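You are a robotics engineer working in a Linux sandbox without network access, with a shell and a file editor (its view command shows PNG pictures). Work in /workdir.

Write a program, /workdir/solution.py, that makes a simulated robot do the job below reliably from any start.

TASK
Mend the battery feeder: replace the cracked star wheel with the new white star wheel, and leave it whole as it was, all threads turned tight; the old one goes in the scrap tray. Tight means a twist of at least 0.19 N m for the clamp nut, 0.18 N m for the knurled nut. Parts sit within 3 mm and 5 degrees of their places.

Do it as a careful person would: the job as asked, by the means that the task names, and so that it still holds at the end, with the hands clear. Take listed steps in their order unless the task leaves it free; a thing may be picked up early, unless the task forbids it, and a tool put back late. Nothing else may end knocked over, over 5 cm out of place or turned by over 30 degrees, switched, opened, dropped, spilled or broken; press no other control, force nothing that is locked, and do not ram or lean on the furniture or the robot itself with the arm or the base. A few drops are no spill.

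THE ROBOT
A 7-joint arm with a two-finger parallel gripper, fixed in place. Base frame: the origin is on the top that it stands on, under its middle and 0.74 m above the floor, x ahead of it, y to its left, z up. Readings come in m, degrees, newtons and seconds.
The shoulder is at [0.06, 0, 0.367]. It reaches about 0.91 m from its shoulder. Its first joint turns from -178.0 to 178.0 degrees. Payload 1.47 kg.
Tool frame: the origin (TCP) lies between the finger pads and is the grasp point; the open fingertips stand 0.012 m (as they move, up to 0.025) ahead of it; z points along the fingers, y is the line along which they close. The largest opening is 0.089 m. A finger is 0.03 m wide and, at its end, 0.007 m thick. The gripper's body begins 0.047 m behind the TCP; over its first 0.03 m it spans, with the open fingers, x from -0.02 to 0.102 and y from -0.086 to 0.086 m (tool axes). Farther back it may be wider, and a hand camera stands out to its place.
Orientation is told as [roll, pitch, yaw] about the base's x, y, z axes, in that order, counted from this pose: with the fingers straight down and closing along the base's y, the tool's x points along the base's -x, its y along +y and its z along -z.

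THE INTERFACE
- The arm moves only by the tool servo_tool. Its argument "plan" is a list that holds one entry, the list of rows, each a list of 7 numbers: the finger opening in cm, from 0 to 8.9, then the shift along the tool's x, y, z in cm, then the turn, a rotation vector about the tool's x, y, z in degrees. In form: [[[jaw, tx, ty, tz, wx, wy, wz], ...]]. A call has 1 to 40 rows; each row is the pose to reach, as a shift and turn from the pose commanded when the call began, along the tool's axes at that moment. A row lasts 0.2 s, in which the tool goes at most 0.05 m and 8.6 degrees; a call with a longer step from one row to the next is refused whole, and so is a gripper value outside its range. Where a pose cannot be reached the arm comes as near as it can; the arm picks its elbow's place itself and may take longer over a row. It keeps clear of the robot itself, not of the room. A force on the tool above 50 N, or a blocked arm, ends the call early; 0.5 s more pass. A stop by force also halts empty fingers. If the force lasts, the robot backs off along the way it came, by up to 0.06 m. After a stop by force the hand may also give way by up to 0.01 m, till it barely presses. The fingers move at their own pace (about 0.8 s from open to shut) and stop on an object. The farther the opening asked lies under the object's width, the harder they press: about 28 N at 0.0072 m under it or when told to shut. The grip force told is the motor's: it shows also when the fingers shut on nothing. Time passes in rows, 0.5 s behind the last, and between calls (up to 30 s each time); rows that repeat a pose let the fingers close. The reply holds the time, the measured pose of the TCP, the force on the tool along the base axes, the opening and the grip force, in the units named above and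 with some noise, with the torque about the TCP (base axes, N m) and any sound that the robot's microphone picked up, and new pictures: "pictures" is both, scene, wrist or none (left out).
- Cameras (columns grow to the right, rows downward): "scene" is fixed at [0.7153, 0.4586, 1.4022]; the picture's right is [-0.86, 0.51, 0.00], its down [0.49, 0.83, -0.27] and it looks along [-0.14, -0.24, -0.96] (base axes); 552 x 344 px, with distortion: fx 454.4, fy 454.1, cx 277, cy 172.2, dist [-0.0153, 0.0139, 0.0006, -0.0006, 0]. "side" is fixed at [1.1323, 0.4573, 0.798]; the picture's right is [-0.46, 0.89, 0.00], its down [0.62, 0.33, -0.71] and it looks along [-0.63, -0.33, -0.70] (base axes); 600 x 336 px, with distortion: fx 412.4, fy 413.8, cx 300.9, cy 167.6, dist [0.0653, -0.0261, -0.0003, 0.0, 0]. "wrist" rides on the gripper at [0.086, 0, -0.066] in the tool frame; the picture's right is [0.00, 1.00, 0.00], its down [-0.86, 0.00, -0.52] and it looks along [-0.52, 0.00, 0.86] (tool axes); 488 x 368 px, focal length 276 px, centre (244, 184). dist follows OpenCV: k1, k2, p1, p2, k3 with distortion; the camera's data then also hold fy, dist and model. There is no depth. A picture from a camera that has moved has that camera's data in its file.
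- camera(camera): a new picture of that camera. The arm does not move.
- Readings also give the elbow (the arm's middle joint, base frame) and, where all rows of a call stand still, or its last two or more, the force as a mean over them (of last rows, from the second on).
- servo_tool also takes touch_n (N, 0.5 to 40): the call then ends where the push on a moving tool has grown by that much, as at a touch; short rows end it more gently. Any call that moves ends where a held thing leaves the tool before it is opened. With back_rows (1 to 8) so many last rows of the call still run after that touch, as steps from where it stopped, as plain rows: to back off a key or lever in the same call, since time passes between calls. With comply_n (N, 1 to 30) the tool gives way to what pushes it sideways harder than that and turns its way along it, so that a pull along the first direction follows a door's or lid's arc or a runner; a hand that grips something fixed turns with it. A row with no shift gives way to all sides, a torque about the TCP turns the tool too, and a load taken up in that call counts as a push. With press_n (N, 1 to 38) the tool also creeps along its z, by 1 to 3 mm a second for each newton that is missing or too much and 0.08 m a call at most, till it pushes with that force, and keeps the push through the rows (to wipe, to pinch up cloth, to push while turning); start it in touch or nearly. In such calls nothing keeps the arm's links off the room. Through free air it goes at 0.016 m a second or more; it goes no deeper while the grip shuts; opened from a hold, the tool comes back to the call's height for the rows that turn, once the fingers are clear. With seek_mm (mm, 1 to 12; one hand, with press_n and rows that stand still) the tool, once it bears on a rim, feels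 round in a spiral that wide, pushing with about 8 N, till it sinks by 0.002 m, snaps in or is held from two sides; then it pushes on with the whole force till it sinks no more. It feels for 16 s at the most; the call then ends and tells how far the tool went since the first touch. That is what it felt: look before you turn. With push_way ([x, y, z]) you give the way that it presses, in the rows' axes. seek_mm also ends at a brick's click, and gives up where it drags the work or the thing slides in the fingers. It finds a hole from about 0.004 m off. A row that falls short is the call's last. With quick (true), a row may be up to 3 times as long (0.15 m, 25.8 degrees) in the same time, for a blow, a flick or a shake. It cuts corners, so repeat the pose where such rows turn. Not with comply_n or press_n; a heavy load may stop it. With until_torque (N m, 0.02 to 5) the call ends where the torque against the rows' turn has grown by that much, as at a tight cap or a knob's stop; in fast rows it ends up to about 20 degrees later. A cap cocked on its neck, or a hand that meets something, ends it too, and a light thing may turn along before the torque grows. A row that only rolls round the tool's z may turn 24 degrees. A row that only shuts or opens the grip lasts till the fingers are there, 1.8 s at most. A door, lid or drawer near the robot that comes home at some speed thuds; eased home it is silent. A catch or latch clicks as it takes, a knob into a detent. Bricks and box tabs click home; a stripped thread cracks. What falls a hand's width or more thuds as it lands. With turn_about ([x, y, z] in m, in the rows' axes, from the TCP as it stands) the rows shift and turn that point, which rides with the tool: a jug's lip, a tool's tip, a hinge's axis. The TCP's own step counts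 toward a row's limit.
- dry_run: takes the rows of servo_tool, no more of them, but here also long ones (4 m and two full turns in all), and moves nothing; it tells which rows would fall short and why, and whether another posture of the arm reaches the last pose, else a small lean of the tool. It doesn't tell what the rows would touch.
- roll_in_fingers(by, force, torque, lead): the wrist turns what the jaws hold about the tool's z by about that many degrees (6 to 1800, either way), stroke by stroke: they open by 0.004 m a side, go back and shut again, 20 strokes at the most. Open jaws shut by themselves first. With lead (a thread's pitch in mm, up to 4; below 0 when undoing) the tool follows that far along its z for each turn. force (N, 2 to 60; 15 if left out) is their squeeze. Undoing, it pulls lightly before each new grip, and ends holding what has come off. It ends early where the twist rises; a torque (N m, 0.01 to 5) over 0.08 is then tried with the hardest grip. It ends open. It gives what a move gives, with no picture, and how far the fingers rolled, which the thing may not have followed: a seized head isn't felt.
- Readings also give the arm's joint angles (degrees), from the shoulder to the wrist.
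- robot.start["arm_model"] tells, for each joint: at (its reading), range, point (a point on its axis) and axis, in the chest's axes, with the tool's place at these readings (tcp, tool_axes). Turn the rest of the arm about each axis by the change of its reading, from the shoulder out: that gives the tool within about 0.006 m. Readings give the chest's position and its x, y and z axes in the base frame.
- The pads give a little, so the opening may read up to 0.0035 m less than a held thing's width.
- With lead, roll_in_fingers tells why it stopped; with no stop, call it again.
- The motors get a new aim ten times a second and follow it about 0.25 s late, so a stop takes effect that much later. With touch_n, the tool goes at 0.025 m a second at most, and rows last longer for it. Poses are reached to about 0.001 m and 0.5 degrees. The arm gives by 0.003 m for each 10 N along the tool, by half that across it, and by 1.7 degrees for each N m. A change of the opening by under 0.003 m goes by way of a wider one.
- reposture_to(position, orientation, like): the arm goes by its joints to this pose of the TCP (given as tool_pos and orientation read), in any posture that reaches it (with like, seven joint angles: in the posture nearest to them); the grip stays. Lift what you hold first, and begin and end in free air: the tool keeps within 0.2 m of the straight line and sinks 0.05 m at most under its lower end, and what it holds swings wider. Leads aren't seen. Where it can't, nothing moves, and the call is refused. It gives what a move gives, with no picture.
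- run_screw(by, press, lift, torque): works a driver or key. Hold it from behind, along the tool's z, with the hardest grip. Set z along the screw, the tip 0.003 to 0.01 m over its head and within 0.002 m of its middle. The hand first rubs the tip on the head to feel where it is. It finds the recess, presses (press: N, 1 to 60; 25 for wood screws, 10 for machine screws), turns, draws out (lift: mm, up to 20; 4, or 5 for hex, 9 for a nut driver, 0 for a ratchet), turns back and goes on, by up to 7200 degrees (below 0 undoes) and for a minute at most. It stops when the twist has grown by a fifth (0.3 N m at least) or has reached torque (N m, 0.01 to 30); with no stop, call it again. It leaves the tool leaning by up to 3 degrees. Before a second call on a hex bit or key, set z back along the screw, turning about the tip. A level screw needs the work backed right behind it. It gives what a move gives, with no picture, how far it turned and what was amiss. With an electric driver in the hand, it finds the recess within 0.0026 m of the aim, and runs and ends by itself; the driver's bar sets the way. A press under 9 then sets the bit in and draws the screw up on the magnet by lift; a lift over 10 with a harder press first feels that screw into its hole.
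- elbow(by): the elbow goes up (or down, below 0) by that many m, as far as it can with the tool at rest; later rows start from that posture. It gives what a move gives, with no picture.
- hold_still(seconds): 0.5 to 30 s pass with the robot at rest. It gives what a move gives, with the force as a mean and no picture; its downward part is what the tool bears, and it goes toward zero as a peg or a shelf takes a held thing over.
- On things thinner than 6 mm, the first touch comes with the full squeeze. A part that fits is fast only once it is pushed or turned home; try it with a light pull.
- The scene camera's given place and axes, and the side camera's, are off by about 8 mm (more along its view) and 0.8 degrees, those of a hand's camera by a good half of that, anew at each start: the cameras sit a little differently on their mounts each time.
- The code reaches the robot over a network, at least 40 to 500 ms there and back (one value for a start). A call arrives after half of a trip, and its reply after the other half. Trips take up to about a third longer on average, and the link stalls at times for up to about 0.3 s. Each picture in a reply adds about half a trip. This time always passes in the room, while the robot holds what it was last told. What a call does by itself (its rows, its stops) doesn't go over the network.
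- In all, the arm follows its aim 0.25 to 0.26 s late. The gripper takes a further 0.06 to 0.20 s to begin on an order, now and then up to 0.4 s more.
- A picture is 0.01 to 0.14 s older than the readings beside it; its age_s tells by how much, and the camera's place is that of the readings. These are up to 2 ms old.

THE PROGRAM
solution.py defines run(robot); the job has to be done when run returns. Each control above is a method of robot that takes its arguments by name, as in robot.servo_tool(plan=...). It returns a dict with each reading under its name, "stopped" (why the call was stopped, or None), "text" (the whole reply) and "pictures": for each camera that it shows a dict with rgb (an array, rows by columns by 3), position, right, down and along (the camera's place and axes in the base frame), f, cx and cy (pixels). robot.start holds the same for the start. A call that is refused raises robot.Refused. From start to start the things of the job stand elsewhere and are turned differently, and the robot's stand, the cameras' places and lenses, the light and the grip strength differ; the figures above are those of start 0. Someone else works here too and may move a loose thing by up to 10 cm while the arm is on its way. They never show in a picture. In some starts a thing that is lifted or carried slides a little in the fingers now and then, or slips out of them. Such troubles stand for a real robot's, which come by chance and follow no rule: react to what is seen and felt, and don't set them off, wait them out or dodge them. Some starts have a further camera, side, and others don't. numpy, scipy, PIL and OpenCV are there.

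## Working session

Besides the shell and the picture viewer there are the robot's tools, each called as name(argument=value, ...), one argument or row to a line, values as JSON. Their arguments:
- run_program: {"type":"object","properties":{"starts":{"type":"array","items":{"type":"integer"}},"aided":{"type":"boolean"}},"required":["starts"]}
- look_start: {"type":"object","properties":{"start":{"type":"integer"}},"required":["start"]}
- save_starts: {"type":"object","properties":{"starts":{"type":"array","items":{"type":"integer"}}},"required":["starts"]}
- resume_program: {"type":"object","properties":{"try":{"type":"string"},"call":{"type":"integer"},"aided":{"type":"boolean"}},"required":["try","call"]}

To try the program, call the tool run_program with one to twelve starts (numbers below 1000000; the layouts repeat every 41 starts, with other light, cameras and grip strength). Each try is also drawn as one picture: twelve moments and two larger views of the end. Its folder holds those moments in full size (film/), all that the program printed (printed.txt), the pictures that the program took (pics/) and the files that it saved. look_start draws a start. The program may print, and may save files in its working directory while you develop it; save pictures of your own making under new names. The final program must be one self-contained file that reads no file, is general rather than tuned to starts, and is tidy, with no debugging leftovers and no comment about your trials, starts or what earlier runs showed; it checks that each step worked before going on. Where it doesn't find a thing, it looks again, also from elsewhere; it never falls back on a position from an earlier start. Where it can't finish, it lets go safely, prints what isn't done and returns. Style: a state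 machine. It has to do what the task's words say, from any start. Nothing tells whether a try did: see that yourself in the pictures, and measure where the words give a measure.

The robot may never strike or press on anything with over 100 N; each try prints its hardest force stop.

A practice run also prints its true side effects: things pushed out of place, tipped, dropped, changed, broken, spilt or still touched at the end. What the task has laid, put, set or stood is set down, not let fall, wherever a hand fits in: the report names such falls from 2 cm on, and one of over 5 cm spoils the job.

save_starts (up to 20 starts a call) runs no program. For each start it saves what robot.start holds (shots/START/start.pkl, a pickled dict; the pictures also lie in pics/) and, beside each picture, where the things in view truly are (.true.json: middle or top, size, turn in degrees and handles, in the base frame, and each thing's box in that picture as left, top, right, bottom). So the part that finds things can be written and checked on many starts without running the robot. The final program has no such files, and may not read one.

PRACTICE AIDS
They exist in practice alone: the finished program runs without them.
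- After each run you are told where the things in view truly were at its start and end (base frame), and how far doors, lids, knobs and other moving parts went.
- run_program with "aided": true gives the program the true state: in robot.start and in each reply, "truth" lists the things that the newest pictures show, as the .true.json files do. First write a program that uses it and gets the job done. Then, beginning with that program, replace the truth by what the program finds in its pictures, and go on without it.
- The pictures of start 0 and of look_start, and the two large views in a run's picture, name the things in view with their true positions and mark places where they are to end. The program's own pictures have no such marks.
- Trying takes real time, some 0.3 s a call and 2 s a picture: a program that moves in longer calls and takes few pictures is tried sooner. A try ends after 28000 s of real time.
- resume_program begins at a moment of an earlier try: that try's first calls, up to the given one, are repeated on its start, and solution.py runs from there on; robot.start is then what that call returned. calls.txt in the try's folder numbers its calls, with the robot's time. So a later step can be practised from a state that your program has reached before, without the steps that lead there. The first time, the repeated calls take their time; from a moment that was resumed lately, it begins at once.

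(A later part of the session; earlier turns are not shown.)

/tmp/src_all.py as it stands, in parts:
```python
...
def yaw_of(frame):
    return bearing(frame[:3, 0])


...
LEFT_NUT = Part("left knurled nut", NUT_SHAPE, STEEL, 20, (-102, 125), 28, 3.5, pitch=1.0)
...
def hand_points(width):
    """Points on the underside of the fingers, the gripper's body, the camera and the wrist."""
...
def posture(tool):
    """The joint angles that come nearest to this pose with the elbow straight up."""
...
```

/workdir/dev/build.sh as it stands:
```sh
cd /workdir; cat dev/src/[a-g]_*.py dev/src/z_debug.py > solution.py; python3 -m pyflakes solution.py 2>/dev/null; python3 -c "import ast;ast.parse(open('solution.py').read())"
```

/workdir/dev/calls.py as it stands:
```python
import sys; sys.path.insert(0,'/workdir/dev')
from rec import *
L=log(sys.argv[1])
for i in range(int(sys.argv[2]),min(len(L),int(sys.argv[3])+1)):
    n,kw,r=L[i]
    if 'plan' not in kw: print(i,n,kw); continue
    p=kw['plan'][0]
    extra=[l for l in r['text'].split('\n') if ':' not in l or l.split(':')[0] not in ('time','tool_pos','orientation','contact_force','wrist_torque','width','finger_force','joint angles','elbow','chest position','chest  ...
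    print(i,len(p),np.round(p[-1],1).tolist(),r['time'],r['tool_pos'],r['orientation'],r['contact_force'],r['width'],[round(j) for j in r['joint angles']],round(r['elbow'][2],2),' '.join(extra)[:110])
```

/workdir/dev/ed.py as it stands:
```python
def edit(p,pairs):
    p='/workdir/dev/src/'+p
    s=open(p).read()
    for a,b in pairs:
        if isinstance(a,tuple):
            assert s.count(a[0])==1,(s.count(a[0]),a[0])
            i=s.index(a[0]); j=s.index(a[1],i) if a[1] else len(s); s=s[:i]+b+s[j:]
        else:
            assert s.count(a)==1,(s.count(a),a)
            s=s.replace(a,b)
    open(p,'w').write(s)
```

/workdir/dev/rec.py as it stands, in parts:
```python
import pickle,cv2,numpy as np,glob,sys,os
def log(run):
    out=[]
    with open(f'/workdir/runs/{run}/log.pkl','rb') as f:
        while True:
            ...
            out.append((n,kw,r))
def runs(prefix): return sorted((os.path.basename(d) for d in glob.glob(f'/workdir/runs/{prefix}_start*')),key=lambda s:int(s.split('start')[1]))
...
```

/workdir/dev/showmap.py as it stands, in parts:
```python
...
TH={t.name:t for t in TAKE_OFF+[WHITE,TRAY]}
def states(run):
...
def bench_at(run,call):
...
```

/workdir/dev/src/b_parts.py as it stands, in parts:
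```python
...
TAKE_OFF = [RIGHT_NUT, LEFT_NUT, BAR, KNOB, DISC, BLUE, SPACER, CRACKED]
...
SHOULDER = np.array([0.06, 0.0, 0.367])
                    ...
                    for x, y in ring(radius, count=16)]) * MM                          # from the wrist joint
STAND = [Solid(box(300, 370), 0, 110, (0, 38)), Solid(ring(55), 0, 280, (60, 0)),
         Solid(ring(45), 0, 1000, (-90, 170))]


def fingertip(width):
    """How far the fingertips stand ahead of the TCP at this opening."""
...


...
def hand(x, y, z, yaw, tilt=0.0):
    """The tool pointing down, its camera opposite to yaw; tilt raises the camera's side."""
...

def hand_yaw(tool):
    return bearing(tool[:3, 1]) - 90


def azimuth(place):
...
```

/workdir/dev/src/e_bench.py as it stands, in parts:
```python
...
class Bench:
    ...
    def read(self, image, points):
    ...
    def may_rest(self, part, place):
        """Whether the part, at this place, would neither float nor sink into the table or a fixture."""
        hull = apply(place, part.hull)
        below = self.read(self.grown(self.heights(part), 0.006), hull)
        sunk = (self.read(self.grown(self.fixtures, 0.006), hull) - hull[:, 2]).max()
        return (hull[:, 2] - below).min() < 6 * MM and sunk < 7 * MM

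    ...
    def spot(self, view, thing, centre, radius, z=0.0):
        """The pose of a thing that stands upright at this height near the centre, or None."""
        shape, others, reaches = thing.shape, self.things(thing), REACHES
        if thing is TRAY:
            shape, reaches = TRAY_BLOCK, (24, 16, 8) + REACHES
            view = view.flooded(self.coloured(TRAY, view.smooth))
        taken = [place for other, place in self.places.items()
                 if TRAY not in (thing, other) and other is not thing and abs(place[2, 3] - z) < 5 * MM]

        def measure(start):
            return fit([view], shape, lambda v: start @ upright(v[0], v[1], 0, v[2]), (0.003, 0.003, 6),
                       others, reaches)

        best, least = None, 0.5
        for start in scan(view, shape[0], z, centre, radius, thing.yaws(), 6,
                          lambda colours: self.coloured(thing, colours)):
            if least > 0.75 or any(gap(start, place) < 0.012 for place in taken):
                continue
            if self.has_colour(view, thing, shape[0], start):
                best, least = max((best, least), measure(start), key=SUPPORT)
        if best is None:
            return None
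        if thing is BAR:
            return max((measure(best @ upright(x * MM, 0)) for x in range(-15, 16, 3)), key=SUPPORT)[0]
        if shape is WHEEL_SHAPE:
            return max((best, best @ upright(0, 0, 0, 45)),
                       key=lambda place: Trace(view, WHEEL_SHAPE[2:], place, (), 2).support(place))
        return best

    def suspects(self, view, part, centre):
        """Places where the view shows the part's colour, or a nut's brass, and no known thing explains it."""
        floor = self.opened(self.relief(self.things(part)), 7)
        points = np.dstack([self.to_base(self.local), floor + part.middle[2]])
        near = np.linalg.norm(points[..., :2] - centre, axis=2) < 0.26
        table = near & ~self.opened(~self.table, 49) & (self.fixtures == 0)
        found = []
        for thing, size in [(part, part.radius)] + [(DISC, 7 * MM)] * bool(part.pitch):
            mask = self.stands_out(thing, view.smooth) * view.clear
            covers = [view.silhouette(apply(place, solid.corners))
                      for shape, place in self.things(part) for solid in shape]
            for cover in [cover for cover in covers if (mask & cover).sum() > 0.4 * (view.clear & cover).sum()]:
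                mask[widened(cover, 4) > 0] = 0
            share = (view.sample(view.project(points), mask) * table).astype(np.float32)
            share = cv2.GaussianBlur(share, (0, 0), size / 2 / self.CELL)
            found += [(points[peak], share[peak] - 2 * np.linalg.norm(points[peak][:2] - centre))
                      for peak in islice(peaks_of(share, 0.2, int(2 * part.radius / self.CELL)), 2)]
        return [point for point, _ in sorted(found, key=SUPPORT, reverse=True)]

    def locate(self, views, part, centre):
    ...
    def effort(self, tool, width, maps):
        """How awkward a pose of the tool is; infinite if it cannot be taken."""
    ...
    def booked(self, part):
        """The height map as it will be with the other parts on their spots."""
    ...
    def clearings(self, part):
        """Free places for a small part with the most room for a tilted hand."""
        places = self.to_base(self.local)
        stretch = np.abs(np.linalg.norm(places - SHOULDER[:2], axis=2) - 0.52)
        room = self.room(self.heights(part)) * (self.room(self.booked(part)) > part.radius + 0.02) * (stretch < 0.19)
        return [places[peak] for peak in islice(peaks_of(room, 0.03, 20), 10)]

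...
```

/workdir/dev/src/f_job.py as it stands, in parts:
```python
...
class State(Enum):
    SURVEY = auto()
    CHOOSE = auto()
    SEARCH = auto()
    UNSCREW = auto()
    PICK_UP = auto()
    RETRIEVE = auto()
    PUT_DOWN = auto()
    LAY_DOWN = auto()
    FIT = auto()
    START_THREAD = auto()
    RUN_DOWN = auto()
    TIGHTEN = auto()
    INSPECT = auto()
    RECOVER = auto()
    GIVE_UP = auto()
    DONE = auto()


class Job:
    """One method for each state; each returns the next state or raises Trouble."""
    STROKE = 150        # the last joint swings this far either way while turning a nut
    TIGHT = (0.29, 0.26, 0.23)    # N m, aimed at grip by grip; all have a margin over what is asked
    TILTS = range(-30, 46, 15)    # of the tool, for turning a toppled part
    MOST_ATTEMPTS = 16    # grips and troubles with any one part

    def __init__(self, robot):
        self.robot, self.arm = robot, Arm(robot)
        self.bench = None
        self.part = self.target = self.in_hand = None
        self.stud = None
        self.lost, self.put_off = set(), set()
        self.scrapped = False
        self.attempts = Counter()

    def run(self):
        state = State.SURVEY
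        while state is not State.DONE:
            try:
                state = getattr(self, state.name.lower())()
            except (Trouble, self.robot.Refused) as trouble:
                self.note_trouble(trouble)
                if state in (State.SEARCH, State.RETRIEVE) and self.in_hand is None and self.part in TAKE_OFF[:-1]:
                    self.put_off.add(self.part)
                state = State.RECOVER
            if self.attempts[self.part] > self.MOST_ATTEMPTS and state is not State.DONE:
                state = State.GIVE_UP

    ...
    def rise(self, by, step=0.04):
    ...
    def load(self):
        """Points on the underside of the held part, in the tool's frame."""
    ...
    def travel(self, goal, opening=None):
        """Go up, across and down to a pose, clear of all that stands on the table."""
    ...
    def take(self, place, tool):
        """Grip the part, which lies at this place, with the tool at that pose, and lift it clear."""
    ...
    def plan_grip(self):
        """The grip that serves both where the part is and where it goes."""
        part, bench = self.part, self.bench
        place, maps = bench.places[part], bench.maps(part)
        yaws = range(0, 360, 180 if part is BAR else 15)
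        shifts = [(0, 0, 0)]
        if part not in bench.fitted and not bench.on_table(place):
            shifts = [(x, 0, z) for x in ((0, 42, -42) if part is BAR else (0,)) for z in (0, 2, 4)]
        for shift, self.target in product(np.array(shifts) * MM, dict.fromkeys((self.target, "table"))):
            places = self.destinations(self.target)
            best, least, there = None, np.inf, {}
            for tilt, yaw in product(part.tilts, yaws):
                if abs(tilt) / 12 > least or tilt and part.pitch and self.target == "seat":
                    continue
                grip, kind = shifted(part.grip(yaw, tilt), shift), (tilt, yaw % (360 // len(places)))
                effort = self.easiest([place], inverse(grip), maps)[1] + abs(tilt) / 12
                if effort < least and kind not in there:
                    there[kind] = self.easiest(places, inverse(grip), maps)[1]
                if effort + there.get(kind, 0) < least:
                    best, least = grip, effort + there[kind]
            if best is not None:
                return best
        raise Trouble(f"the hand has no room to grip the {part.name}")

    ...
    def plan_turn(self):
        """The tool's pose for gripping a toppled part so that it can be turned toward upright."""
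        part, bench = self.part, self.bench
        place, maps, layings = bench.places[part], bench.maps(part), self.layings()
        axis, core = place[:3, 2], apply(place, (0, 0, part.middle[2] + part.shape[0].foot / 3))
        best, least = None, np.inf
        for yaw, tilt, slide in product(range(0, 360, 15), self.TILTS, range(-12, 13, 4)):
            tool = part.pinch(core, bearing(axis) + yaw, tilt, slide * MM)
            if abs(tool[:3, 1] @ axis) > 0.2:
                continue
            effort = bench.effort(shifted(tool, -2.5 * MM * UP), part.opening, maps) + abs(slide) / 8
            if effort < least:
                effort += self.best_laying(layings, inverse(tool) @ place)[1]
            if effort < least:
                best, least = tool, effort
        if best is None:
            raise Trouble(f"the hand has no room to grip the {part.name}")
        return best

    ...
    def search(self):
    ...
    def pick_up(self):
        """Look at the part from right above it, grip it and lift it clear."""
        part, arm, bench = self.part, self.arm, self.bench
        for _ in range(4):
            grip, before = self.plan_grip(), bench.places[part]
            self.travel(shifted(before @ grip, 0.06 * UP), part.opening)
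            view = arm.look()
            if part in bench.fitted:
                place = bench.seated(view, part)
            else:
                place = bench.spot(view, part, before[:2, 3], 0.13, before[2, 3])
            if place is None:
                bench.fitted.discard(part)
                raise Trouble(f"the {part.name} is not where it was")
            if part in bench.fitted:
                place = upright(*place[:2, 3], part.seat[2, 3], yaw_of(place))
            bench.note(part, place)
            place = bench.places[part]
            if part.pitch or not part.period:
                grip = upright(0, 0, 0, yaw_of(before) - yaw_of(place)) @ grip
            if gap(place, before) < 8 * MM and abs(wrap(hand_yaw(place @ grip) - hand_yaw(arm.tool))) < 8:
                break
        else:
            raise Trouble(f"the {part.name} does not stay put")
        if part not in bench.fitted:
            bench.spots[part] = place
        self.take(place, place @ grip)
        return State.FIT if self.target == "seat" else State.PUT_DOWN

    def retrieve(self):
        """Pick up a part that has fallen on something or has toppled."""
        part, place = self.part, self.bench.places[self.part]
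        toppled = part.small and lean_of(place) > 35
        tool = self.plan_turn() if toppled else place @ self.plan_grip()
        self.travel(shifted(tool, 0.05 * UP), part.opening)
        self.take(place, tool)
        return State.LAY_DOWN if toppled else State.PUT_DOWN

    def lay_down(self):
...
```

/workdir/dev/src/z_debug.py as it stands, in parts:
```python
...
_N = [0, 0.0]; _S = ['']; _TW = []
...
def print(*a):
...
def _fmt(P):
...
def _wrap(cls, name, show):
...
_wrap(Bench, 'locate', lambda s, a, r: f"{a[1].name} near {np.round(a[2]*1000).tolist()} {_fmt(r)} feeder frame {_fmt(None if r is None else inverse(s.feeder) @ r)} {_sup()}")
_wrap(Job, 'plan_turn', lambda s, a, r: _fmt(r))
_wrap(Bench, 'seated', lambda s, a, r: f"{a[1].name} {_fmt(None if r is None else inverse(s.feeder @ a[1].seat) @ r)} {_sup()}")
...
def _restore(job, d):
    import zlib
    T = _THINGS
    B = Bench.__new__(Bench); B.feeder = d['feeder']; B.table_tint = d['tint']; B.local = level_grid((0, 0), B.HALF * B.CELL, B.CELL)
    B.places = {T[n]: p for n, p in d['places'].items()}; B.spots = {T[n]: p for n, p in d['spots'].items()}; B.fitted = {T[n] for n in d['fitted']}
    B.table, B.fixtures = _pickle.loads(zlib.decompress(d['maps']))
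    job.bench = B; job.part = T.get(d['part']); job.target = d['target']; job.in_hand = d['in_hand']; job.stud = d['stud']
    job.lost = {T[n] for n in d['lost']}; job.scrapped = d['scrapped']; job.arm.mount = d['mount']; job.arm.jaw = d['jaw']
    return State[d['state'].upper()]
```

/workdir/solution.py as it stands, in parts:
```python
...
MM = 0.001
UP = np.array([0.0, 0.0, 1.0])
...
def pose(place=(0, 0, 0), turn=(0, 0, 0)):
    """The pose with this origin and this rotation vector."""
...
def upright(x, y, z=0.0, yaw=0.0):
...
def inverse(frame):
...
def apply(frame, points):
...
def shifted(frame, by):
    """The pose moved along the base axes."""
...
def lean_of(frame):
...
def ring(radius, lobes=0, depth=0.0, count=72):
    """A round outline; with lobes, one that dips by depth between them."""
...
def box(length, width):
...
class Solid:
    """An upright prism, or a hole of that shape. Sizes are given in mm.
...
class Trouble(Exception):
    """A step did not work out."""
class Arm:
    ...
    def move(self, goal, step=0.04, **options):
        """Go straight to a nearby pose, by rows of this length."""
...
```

```bash
cd /workdir && python3 - <<'E'
import sys; sys.path.insert(0,'dev')
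from ed import edit
edit('b_parts.py',[('''STAND = [Solid(box(300, 370), 0, 110, (0, 38)), Solid(ring(55), 0, 280, (60, 0)),
         Solid(ring(45), 0, 1000, (-90, 170))]
''','''POLE = np.array([-0.09, 0.17])
STAND = [Solid(box(300, 370), 0, 110, (0, 38)), Solid(ring(55), 0, 280, (60, 0)), Solid(ring(45), 0, 1000, POLE / MM)]
'''),
('''def hand_yaw(tool):''','''def pressing(point, heading, lean, yaw):
    """The tool with its shut fingertips on a point, leaning toward a heading."""
    tool = upright(0, 0, 0, heading) @ pose(turn=(0, lean, 0)) @ hand(0, 0, 0, yaw)
    tips = apply(tool, np.c_[box(30 * MM, 14 * MM), np.full(4, fingertip(0))])
    return shifted(tool, point - tips[tips[:, 2] < tips[:, 2].min() + MM].mean(0))


def hand_yaw(tool):''')])
edit('e_bench.py',[('''        room = self.room(self.heights(part)) * (self.room(self.booked(part)) > part.radius + 0.02) * (stretch < 0.19)
''','''        swing = np.degrees(np.arctan2(places[..., 1] - SHOULDER[1], places[..., 0] - SHOULDER[0]))
        handy = (stretch < 0.19) & (swing < azimuth(POLE) - 33)
        room = self.room(self.heights(part)) * (self.room(self.booked(part)) > part.radius + 0.02) * handy
'''),
('''        """Whether the part, at this place, would neither float nor sink into the table or a fixture."""
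        hull = apply(place, part.hull)
''','''        """Whether the part, at this place, would neither float nor sink into the table, a fixture or its twin."""
        if any(np.linalg.norm(apply(there, part.middle) - apply(place, part.middle)) < 0.012
               for other, there in self.places.items() if other is not part and other.shape is part.shape):
            return False
        hull = apply(place, part.hull)
''')])
edit('f_job.py',[('''    RETRIEVE = auto()
''','''    RETRIEVE = auto()
    DRAG = auto()
'''),
('''                if state in (State.SEARCH, State.RETRIEVE) and self.in_hand is None and self.part in TAKE_OFF[:-1]:
''','''                if state in self.FETCHING and self.in_hand is None and self.part in TAKE_OFF[:-1]:
'''),
('''    MOST_ATTEMPTS = 16    # grips and troubles with any one part
''','''    MOST_ATTEMPTS = 16    # grips and troubles with any one part
    FETCHING = (State.SEARCH, State.RETRIEVE, State.DRAG)
'''),
('''        """The grip that serves both where the part is and where it goes."""''','''        """The grip that serves both where the part is and where it goes, or None."""'''),
('''                return best
        raise Trouble(f"the hand has no room to grip the {part.name}")
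''','''                return best
        return None
'''),
('''so that it can be turned toward upright."""''','''so that it can be turned toward upright, or None."""'''),
('''        if best is None:
            raise Trouble(f"the hand has no room to grip the {part.name}")
        return best
''','''        return best

    def plan_drag(self):
        """The tool's pose on top of a hemmed-in part, and the level shift that takes the part into the open."""
        part, bench = self.part, self.bench
        hull, maps, heights = apply(bench.places[part], part.hull), bench.maps(part), bench.heights(part)
        top = hull[hull[:, 2] > hull[:, 2].max() - 3 * MM].mean(0)
        room = bench.room(heights * (heights > hull[:, 2].min() + 4 * MM))
        best, most = None, -np.inf
        for heading, lean, yaw in product(range(0, 360, 15), (0, 20, 40), range(0, 360, 90)):
            tool, way = pressing(top, heading, lean, yaw), apply(upright(0, 0, 0, heading), (0.03, 0, 0))
            spare = [bench.read(room, hull + share * way) for share in (0.3, 0.6, 1)]
            gain = (np.min(spare, 1).sum() + np.mean(spare)) / (3 * MM) - lean / 20
            if gain > most:
                gain -= max(bench.effort(shifted(tool, share * way), 0.0, maps) for share in (0, 0.5, 1))
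            if gain > most:
                best, most = (tool, way), gain
        if best is None or part in bench.fitted:
            raise Trouble(f"the hand has no room to get at the {part.name}")
        return best
'''),
('''            grip, before = self.plan_grip(), bench.places[part]
''','''            grip, before = self.plan_grip(), bench.places[part]
            if grip is None:
                return State.DRAG
'''),
('''        tool = self.plan_turn() if toppled else place @ self.plan_grip()
        self.travel(shifted(tool, 0.05 * UP), part.opening)
        self.take(place, tool)
        return State.LAY_DOWN if toppled else State.PUT_DOWN
''','''        grip = self.plan_turn() if toppled else self.plan_grip()
        if grip is None:
            return State.DRAG
        self.travel(shifted(place @ grip, 0.05 * UP), part.opening)
        self.take(place, place @ grip)
        return State.LAY_DOWN if toppled else State.PUT_DOWN

    def drag(self):
        """Draw a part that the fingers cannot get round into the open, under their shut tips."""
        arm = self.arm
        tool, way = self.plan_drag()
        self.attempts[self.part] += 2
        self.travel(shifted(tool, 0.04 * UP), 0.0)
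        arm.move(shifted(tool, -8 * MM * UP), 0.003, touch_n=2)
        arm.move(shifted(arm.tool, way), 0.003, press_n=4, push_way=(-arm.tool[2, :3]).tolist())
        self.lost.add(self.part)
        self.rise(0.04, 0.01)
        return State.SEARCH
'''),
('''        """The tool's pose for gripping a toppled part so that it can be turned toward upright, or None."""''','''        """The grip on a toppled part with which it can be turned toward upright, or None."""'''),
('''                best, least = tool, effort
''','''                best, least = inverse(place) @ tool, effort
''')])
edit('z_debug.py',[("B.table, B.fixtures = _pickle","B.snags = []; B.table, B.fixtures = _pickle"),
("_wrap(Job, 'plan_turn', lambda s, a, r: _fmt(r))","_wrap(Job, 'plan_turn', lambda s, a, r: _fmt(None if r is None else s.bench.places[s.part] @ r))\n_wrap(Job, 'plan_drag', lambda s, a, r: f'{_fmt(inverse(s.bench.feeder) @ r[0])} way {np.round(r[1] @ s.bench.feeder[:3,:3] * 1000)}')")])
E
cat > dev/mkresume.py <<'E'
# mkresume.py RUN call [stop] : a practice build that goes on from the state recorded at that call
import sys,pickle,base64,subprocess; sys.path.insert(0,'/workdir/dev')
run,call=sys.argv[1],int(sys.argv[2]); S=[]
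try:
    with open(f'/workdir/runs/{run}/states.pkl','rb') as f:
        while True: S.append(pickle.load(f))
except EOFError: pass
s=[s for s in S if s['call']==call][-1 if len(sys.argv)<4 else 0]; print(s['state'],s['part'],s['lost'])
subprocess.run(['sh','/workdir/dev/build.sh'],check=True,cwd='/workdir')
open('/workdir/solution.py','a').write(f'''
import base64
def _resume(self): _N[0] = {call}; return _restore(self, _pickle.loads(base64.b64decode({base64.b64encode(pickle.dumps(s))!r})))
Job.survey = _resume
''')
E
cat > dev/evaldrag.py <<'E'
import sys; sys.path.insert(0,'/workdir/dev')
from showmap import *
for run,call in (('028_start2',570),('028_start15',632),('028_start12',119),('028_start13',429)):
    B,s=bench_at(run,call); S=[x for x in states(run) if x['call']==call]; print(run,[x['state'] for x in S])
    s=[x for x in S if x['state'] in('pick_up','retrieve')][0]; B.places={TH[n]:p for n,p in s['places'].items()}
    J=Job(type('R',(),{'start':rec.log(run)[call][2]})); J.bench=B; J.part=TH[s['part']]; t0=time.time()
    P=inverse(B.feeder)@B.places[J.part]; print('  part',np.round(apply(P,J.part.middle)*1000),round(lean_of(P)))
    try:
        tool,way=J.plan_drag(); T=inverse(B.feeder)@tool
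        print('  tool',np.round(T[:3,3]*1000),'z',np.round(T[:3,2],2),'x',np.round(T[:3,0],2),'way',np.round(way@B.feeder[:3,:3]*1000),round(time.time()-t0,1))
    except Trouble as e: print('  ',e)
E
python3 dev/evaldrag.py
```

```text
028_start2 ['choose', 'pick_up', 'recover']
  part [   1. -107.    5.] 0
  tool [   0. -106.   34.] z [ 0.  0. -1.] x [ 0. -1.  0.] way [  0. -30.   0.] 0.4
028_start15 ['choose', 'retrieve', 'recover']
  part [-94.  36.  27.] 88
   the hand has no room to get at the left knurled nut
028_start12 ['choose', 'retrieve', 'recover']
  part [-162.  188.   12.] 53
  tool [-160.  186.   52.] z [-0.17  0.3  -0.94] x [-0.86 -0.5   0.  ] way [ 15. -26.   0.] 1.1
028_start13 ['choose', 'retrieve', 'recover']
  part [-57.  56.  19.] 1
  tool [-59.  57.  49.] z [ 0.24 -0.24 -0.94] x [0.71 0.71 0.  ] way [-21.  21.   0.] 0.4
```

```bash
cd /workdir && python3 - <<'E'
import sys; sys.path.insert(0,'dev')
from ed import edit
edit('f_job.py',[('''        for heading, lean, yaw in product(range(0, 360, 15), (0, 20, 40), range(0, 360, 90)):
            tool, way = pressing(top, heading, lean, yaw), apply(upright(0, 0, 0, heading), (0.03, 0, 0))
            spare = [bench.read(room, hull + share * way) for share in (0.3, 0.6, 1)]
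            gain = (np.min(spare, 1).sum() + np.mean(spare)) / (3 * MM) - lean / 20
''','''        for heading, lean, yaw, ahead in product(range(0, 360, 15), (0, 20, 40), range(0, 360, 90), (0, 0.2)):
            way = apply(upright(0, 0, 0, heading), (0.03, 0, 0))
            tool = pressing(top + ahead * way, heading, lean, yaw)
            spare = [bench.read(room, hull + share * way) for share in (0.3, 0.6, 1)]
            gain = (np.min(spare, 1).sum() + np.mean(spare)) / (3 * MM) - lean / 20 - 20 * ahead
''')])
E
python3 dev/evaldrag.py; python3 dev/mkresume.py 028_start2 570 first && python3 -c "
import ast;ast.parse(open('/workdir/solution.py').read());print('ok')"; sed -n 568,572p runs/028_start2/calls.txt | cut -c1-120
```

```text
028_start2 ['choose', 'pick_up', 'recover']
  part [   1. -107.    5.] 0
  tool [   0. -106.   34.] z [ 0.  0. -1.] x [ 0. -1.  0.] way [  0. -30.   0.] 0.6
028_start15 ['choose', 'retrieve', 'recover']
  part [-94.  36.  27.] 88
   the hand has no room to get at the left knurled nut
028_start12 ['choose', 'retrieve', 'recover']
  part [-162.  188.   12.] 53
  tool [-160.  186.   52.] z [-0.17  0.3  -0.94] x [-0.86 -0.5   0.  ] way [ 15. -26.   0.] 1.2
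028_start13 ['choose', 'retrieve', 'recover']
  part [-57.  56.  19.] 1
  tool [-59.  57.  49.] z [ 0.24 -0.24 -0.94] x [0.71 0.71 0.  ] way [-21.  21.   0.] 0.6
choose guard bar []
ok
568 1121.3 s servo_tool
569 1124.6 s reposture_to
570 1125.6 s servo_tool
571 1143.7 s servo_tool
572 1145.7 s servo_tool
```

```bash
cd /workdir && cat > /tmp/t.py <<'E'
import sys; sys.path.insert(0,'/workdir/dev')
from showmap import *
run,call='028_start15',632
B,s=bench_at(run,call); s=[x for x in states(run) if x['call']==call and x['state']=='retrieve'][0]; B.places={TH[n]:p for n,p in s['places'].items()}
part=LEFT_NUT; hull=apply(B.places[part],part.hull); maps=B.maps(part); top=hull[hull[:,2]>hull[:,2].max()-.003].mean(0); Fi=inverse(B.feeder)
print(apply(Fi,top), (Fi@B.places[part])[:3,2])
for lean in (0,20,40,50):
  for h in (90,120):
   for yaw in (0,90,270):
    hd=yaw_of(B.feeder)+h; way=apply(upright(0,0,0,hd),(.03,0,0)); tool=pressing(top+.2*way,hd,lean,yaw); P=apply(tool,hand_points(0.0)); c=P[:,2]-B.read(maps[0],P); k=c.argmin()
    print(lean,h,yaw,round(c[k]*1000),np.round(hand_points(0.0)[k]*1000),np.round(apply(Fi,P[k])*1000),np.round(posture(tool)[[3,4,5,6]]),B.effort(tool,0.0,maps))
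E
python3 /tmp/t.py | tail -14
```

```text
20 120 90 -83 [-15.  -1.  24.] [-106.   25.   42.] [ 83.  22.  54. 143.] inf
20 120 270 -83 [15.  1. 24.] [-106.   25.   42.] [ 83.  22.  54. -37.] inf
40 90 0 -72 [ 5. -1. 24.] [-91.  23.  52.] [  94.   53.   51. -129.] inf
40 90 90 -75 [-15.   8.  24.] [-107.   27.   49.] [ 93.  53.  51. 140.] inf
40 90 270 -75 [-15.  -8.  24.] [-77.  27.  49.] [ 93.  53.  51. -40.] inf
40 120 0 -78 [-5.  8. 24.] [-98.  27.  46.] [  66.   34.   76. -135.] inf
40 120 90 -81 [-15.  -1.  24.] [-106.   26.   43.] [ 64.  34.  76. 134.] inf
40 120 270 -81 [15.  1. 24.] [-106.   26.   43.] [ 64.  34.  76. -46.] inf
50 90 0 -70 [ 5. -1. 24.] [-91.  25.  55.] [  91.   60.   60. -137.] inf
50 90 90 26 [-15.  -8.  24.] [-107.   39.   39.] [ 90.  60.  60. 133.] 3.9105761660567295
50 90 270 26 [-15.   8.  24.] [-77.  39.  39.] [ 90.  60.  60. -47.] 3.440805187237806
50 120 0 -77 [-5.  8. 24.] [-99.  28.  47.] [  51.   39.   88. -136.] inf
50 120 90 -80 [-15.  -1.  24.] [-106.   27.   44.] [ 48.  39.  89. 134.] inf
50 120 270 -80 [15.  1. 24.] [-106.   27.   44.] [ 48.  39.  89. -46.] inf
```

resume_program(
  try="028_start2",
  call=570,
  aided=true,
)

```text
start 2: the program ran to its end; ended at 1464 s after 155 calls; force stops 0; side effects: none; picture: runs/029_start2/film.png
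truly, at the start (base frame, m): star wheel middle [0.242, 0.177, 0.011], turned -168.0 degrees; star wheel middle [0.55, 0.28, 0.069], turned 180.0 degrees; clamp disc middle [0.55, 0.28, 0.085], turned 180.0 degrees; guard bar middle [0.55, 0.28, 0.12], turned 180.0 degrees; knurled nut middle [0.652, 0.28, 0.134], turned 180.0 degrees; knurled nut middle [0.448, 0.28, 0.134], turned 180.0 degrees; cracked star wheel middle [0.55, 0.28, 0.031], turned 180.0 degrees; scrap tray top [0.84, 0.2, 0.004], turned 180.0 degrees; leaflet middle [0.437, -0.038, 0.133], turned 177.0 degrees
truly, at the end (base frame, m): 
[610] Trouble: the arm was stopped: stopped in row 6: the force on the tool changed by as much as was asked; the com
[725] The feeder is mended and the cracked star wheel is in the scrap tray.
```

```bash
cd /workdir && cut -c1-170 runs/029_start2/trace.txt | head -32; python3 dev/calls.py 029_start2 1 9 | cut -c1-200; python3 dev/calls.py 029_start2 34 43 | cut -c1-200
```

```text
[570 1128s] PICK_UP guard bar seat
[570 1128s] DRAG guard bar table
[570 1128s]   plan_drag [0.3, -106.5, 33.7] y-90.0 l180.0 way [  0. -30.   0.]
[575 1143s] SEARCH guard bar table
[581 1154s]   locate guard bar near [549.0, 387.0, 5.0] [550.6, 451.8, 1.1] y-2.0 l2.0 feeder frame [-0.3, -171.9, 1.1] y178.0 l2.0 sup 0.89
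[581 1154s] PICK_UP guard bar seat
[584 1178s]   spot guard bar [550.2, 452.2, 0.0] y178.0 l0.0 sup 0.85
[591 1190s] FIT guard bar seat
[595 1194s]   held guard bar [-1.4, 0.6, -0.4] y0.0 l0.1 in hand [-4.1, -0.6, 26.1] y0.3 l171.7 sup 0.78
[595 1194s]   feeder_in [0.0, -0.1, 0.0] y0.0 l0.0 sup 0.89
[600 1201s]   feel_down foot 131.2 aim 111.0 F [-0.7, -0.9, -0.2]
[601 1208s]   stop: stopped in row 3: it sank and bears again, or is held from t [0.5478, 0.2804, 0.1402] [-0.5, -0.4, -1.5] -0.02
[602 1209s]   feel_down foot 113.8 aim 111.0 F [-0.6, -1.4, 4.6]
[605 1213s]   seated guard bar [0.2, -0.7, -0.6] y-0.1 l0.0 sup 0.76
[605 1213s] PICK_UP left knurled nut seat
[608 1217s]   spot left knurled nut [693.4, 161.0, 0.0] y15.0 l0.0 sup 0.77
[610 1220s] PRINT Trouble: the arm was stopped: stopped in row 6: the force on the tool changed by as much as was asked; the commanded pose now lies on the row's line, as
[610 1220s] RECOVER left knurled nut seat
[612 1223s] SEARCH left knurled nut seat
[619 1238s]   locate left knurled nut near [693.0, 161.0, 9.0] [694.5, 164.8, 0.6] y-3.4 l1.8 feeder frame [-144.4, 115.0, 0.6] y176.7 l1.8 sup 0.84
[619 1238s] PICK_UP left knurled nut seat
[622 1247s]   spot left knurled nut [694.3, 164.4, 0.0] y15.9 l0.0 sup 0.76
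[629 1257s] FIT left knurled nut seat
[633 1263s]   held left knurled nut [-0.1, 0.3, -0.0] y20.0 l0.1 in hand [-0.3, -0.1, 27.8] y56.2 l179.8 sup 0.88
[633 1263s]   feeder_in [-0.0, 0.0, 0.0] y-0.0 l0.0 sup 0.84
[638 1269s]   feel_down foot 130.9 aim 125.0 F [0.5, 0.4, 0.5]
[638 1269s] START_THREAD left knurled nut seat
[642 1280s]   resists_pull True
[646 1285s] RUN_DOWN left knurled nut seat
[660 1336s]   stop: stopped in row 6: the torque grew by the amount asked; the c [0.6521, 0.2805, 0.1526] [-1.9, -1.0, 0.6] -0.03
[660 1336s] TIGHTEN left knurled nut seat
[670 1347s]   seated left knurled nut [-0.0, -0.4, 0.5] y16.2 l0.0 sup 0.75
1 reposture_to {'position': [0.5499211791533485, 0.38637699835705847, 0.12101101932846098], 'orientation': [0.0, 0.0, -90.0], 'like': [38.261125953304656, 44.24635586482422, 0.0, 87.91522119480751, 0.
2 3 [0.0, -0.0, 0.0, 4.7, 0.1, 0.1, 0.2] 1134.5 [0.5501, 0.3862, 0.0725] [-0.1, 0.1, -90.3] [0.4, -0.5, 0.0] 0.0003 [37, 50, 2, 87, -2, 43, -50] 0.52 hardest press of base, trunk or arm so far: 48 N s
3 17 [0.0, 0.0, -0.0, 4.7, -0.1, -0.1, -0.3] 1138.2 [0.5496, 0.3864, 0.0343] [-0.2, 0.1, -89.8] [0.5, 0.1, 0.6] 0.0003 [36, 55, 2, 86, -2, 40, -51] 0.49 hardest press of base, trunk or arm so far: 48 
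4 11 [0.0, 3.0, 0.0, 0.0, 0.0, -0.0, -0.0] 1141.0 [0.5516, 0.4168, 0.0342] [0.0, 0.2, -89.8] [-0.7, -3.2, 5.9] 0.0003 [38, 58, 2, 79, -3, 43, -48] 0.48 hardest press of base, trunk or arm so far: 48 N
5 6 [0.0, 0.0, 0.0, -4.0, 0.0, 0.0, -0.0] 1142.8 [0.5494, 0.4158, 0.0712] [-0.2, 0.1, -89.8] [-0.2, 1.0, 0.3] 0.0003 [38, 53, 3, 81, -3, 46, -48] 0.5 hardest press of base, trunk or arm so far: 48 N s
6 reposture_to {'position': [0.5591583091625111, 0.4130029900125691, 0.1789725676407458], 'orientation': [0.0, 0.0, -110.395684933514], 'like': [39.604315066485974, 43.76865177757988, 0.0, 78.35647014
7 2 [8.9, 0.0, 0.0, 0.0, 0.0, 0.0, 0.0] 1146.0 [0.5593, 0.413, 0.1791] [0.0, -0.1, -110.3] [-1.0, 1.1, -0.2] 0.0889 [40, 44, -1, 78, 1, 58, -30] 0.54 hardest press of base, trunk or arm so far: 48 N s
8 reposture_to {'position': [0.5310590956375141, 0.4088795171803253, 0.1789725676407458], 'orientation': [0.0, 0.0, -49.04200391891579], 'like': [40.95799608108423, 38.75724507654142, 0.0, 86.92819848
9 2 [8.9, 0.0, 0.0, 0.0, 0.0, 0.0, 0.0] 1149.2 [0.5305, 0.409, 0.1794] [0.2, -0.1, -49.0] [0.3, -0.2, -0.4] 0.0889 [40, 39, 2, 87, -2, 54, -89] 0.56 hardest press of base, trunk or arm so far: 48 N st
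34 5 [6.2, 1.3, 0.0, -5.9, 0.0, 0.0, -0.0] 1211.8 [0.5483, 0.28, 0.1976] [-0.2, 12.2, 179.9] [0.1, -0.6, -0.1] 0.0623 [34, 21, -3, 116, -10, 33, 39] 0.63 hardest press of base, trunk or arm so far: 48
35 2 [6.2, 0.0, 0.0, 0.0, 0.0, 0.0, 0.0] 1212.8 [0.5484, 0.2801, 0.1979] [-0.2, 12.2, 179.9] [0.1, 0.3, 0.5] 0.0623 [34, 21, -3, 116, -10, 33, 39] 0.63 hardest press of base, trunk or arm so far: 48 N
36 reposture_to {'position': [0.6928133182859476, 0.16084484025942344, 0.17172742602501956], 'orientation': [0.0, 0.0, 169.08279711139718], 'like': [14.261118833464906, 45.46541763971531, 0.0, 76.6673
37 5 [4.2, 0.1, -0.0, 8.3, -0.1, 0.2, 0.0] 1216.3 [0.6946, 0.1606, 0.0894] [0.2, 0.1, 169.1] [-0.9, -0.1, -0.1] 0.0418 [14, 54, 0, 77, 0, 50, 25] 0.5 hardest press of base, trunk or arm so far: 48 N s
38 2 [4.2, 0.0, 0.0, 0.0, 0.0, 0.0, 0.0] 1217.3 [0.6942, 0.1611, 0.089] [0.2, 0.1, 169.1] [-0.6, -0.6, -0.4] 0.0418 [15, 54, 0, 77, 0, 50, 25] 0.5 hardest press of base, trunk or arm so far: 48 N stop
39 3 [4.2, -0.1, 0.0, 3.5, 0.2, -0.1, 0.0] 1218.7 [0.6954, 0.1615, 0.0579] [0.2, 0.5, 169.1] [0.6, -0.7, 5.4] 0.0423 [15, 57, 0, 76, 0, 47, 25] 0.48 hardest press of base, trunk or arm so far: 48 N st
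40 7 [4.2, -0.2, 0.1, 2.6, 0.2, -0.5, 0.0] 1220.5 [0.6915, 0.1615, 0.0381] [0.0, -0.3, 169.1] [-1.2, 0.7, 0.0] 0.0417 [14, 59, 0, 75, 0, 46, 25] 0.47 hardest press of base, trunk or arm so far: 48 N s
41 1 [4.2, 0.0, 0.0, 0.0, 0.0, 0.0, 0.0] 1221.3 [0.6916, 0.1614, 0.0382] [0.0, -0.3, 169.1] [0.1, 0.2, 0.5] 0.0417 [14, 59, 0, 75, 0, 46, 25] 0.47 hardest press of base, trunk or arm so far: 48 N stop
42 6 [4.2, -0.0, 0.0, -5.0, 0.0, -0.0, -0.0] 1223.1 [0.6911, 0.1606, 0.0878] [-0.1, -0.3, 169.1] [-0.5, -0.4, 0.8] 0.0417 [14, 53, 0, 78, 0, 49, 25] 0.5 hardest press of base, trunk or arm so far: 48 
43 2 [4.2, -0.0, -0.0, -0.5, 0.0, -0.0, 0.0] 1224.3 [0.6911, 0.1604, 0.0928] [0.0, -0.3, 169.1] [-0.8, 0.2, 0.2] 0.0417 [14, 53, 0, 78, 0, 50, 25] 0.5 hardest press of base, trunk or arm so far: 48 N 
```

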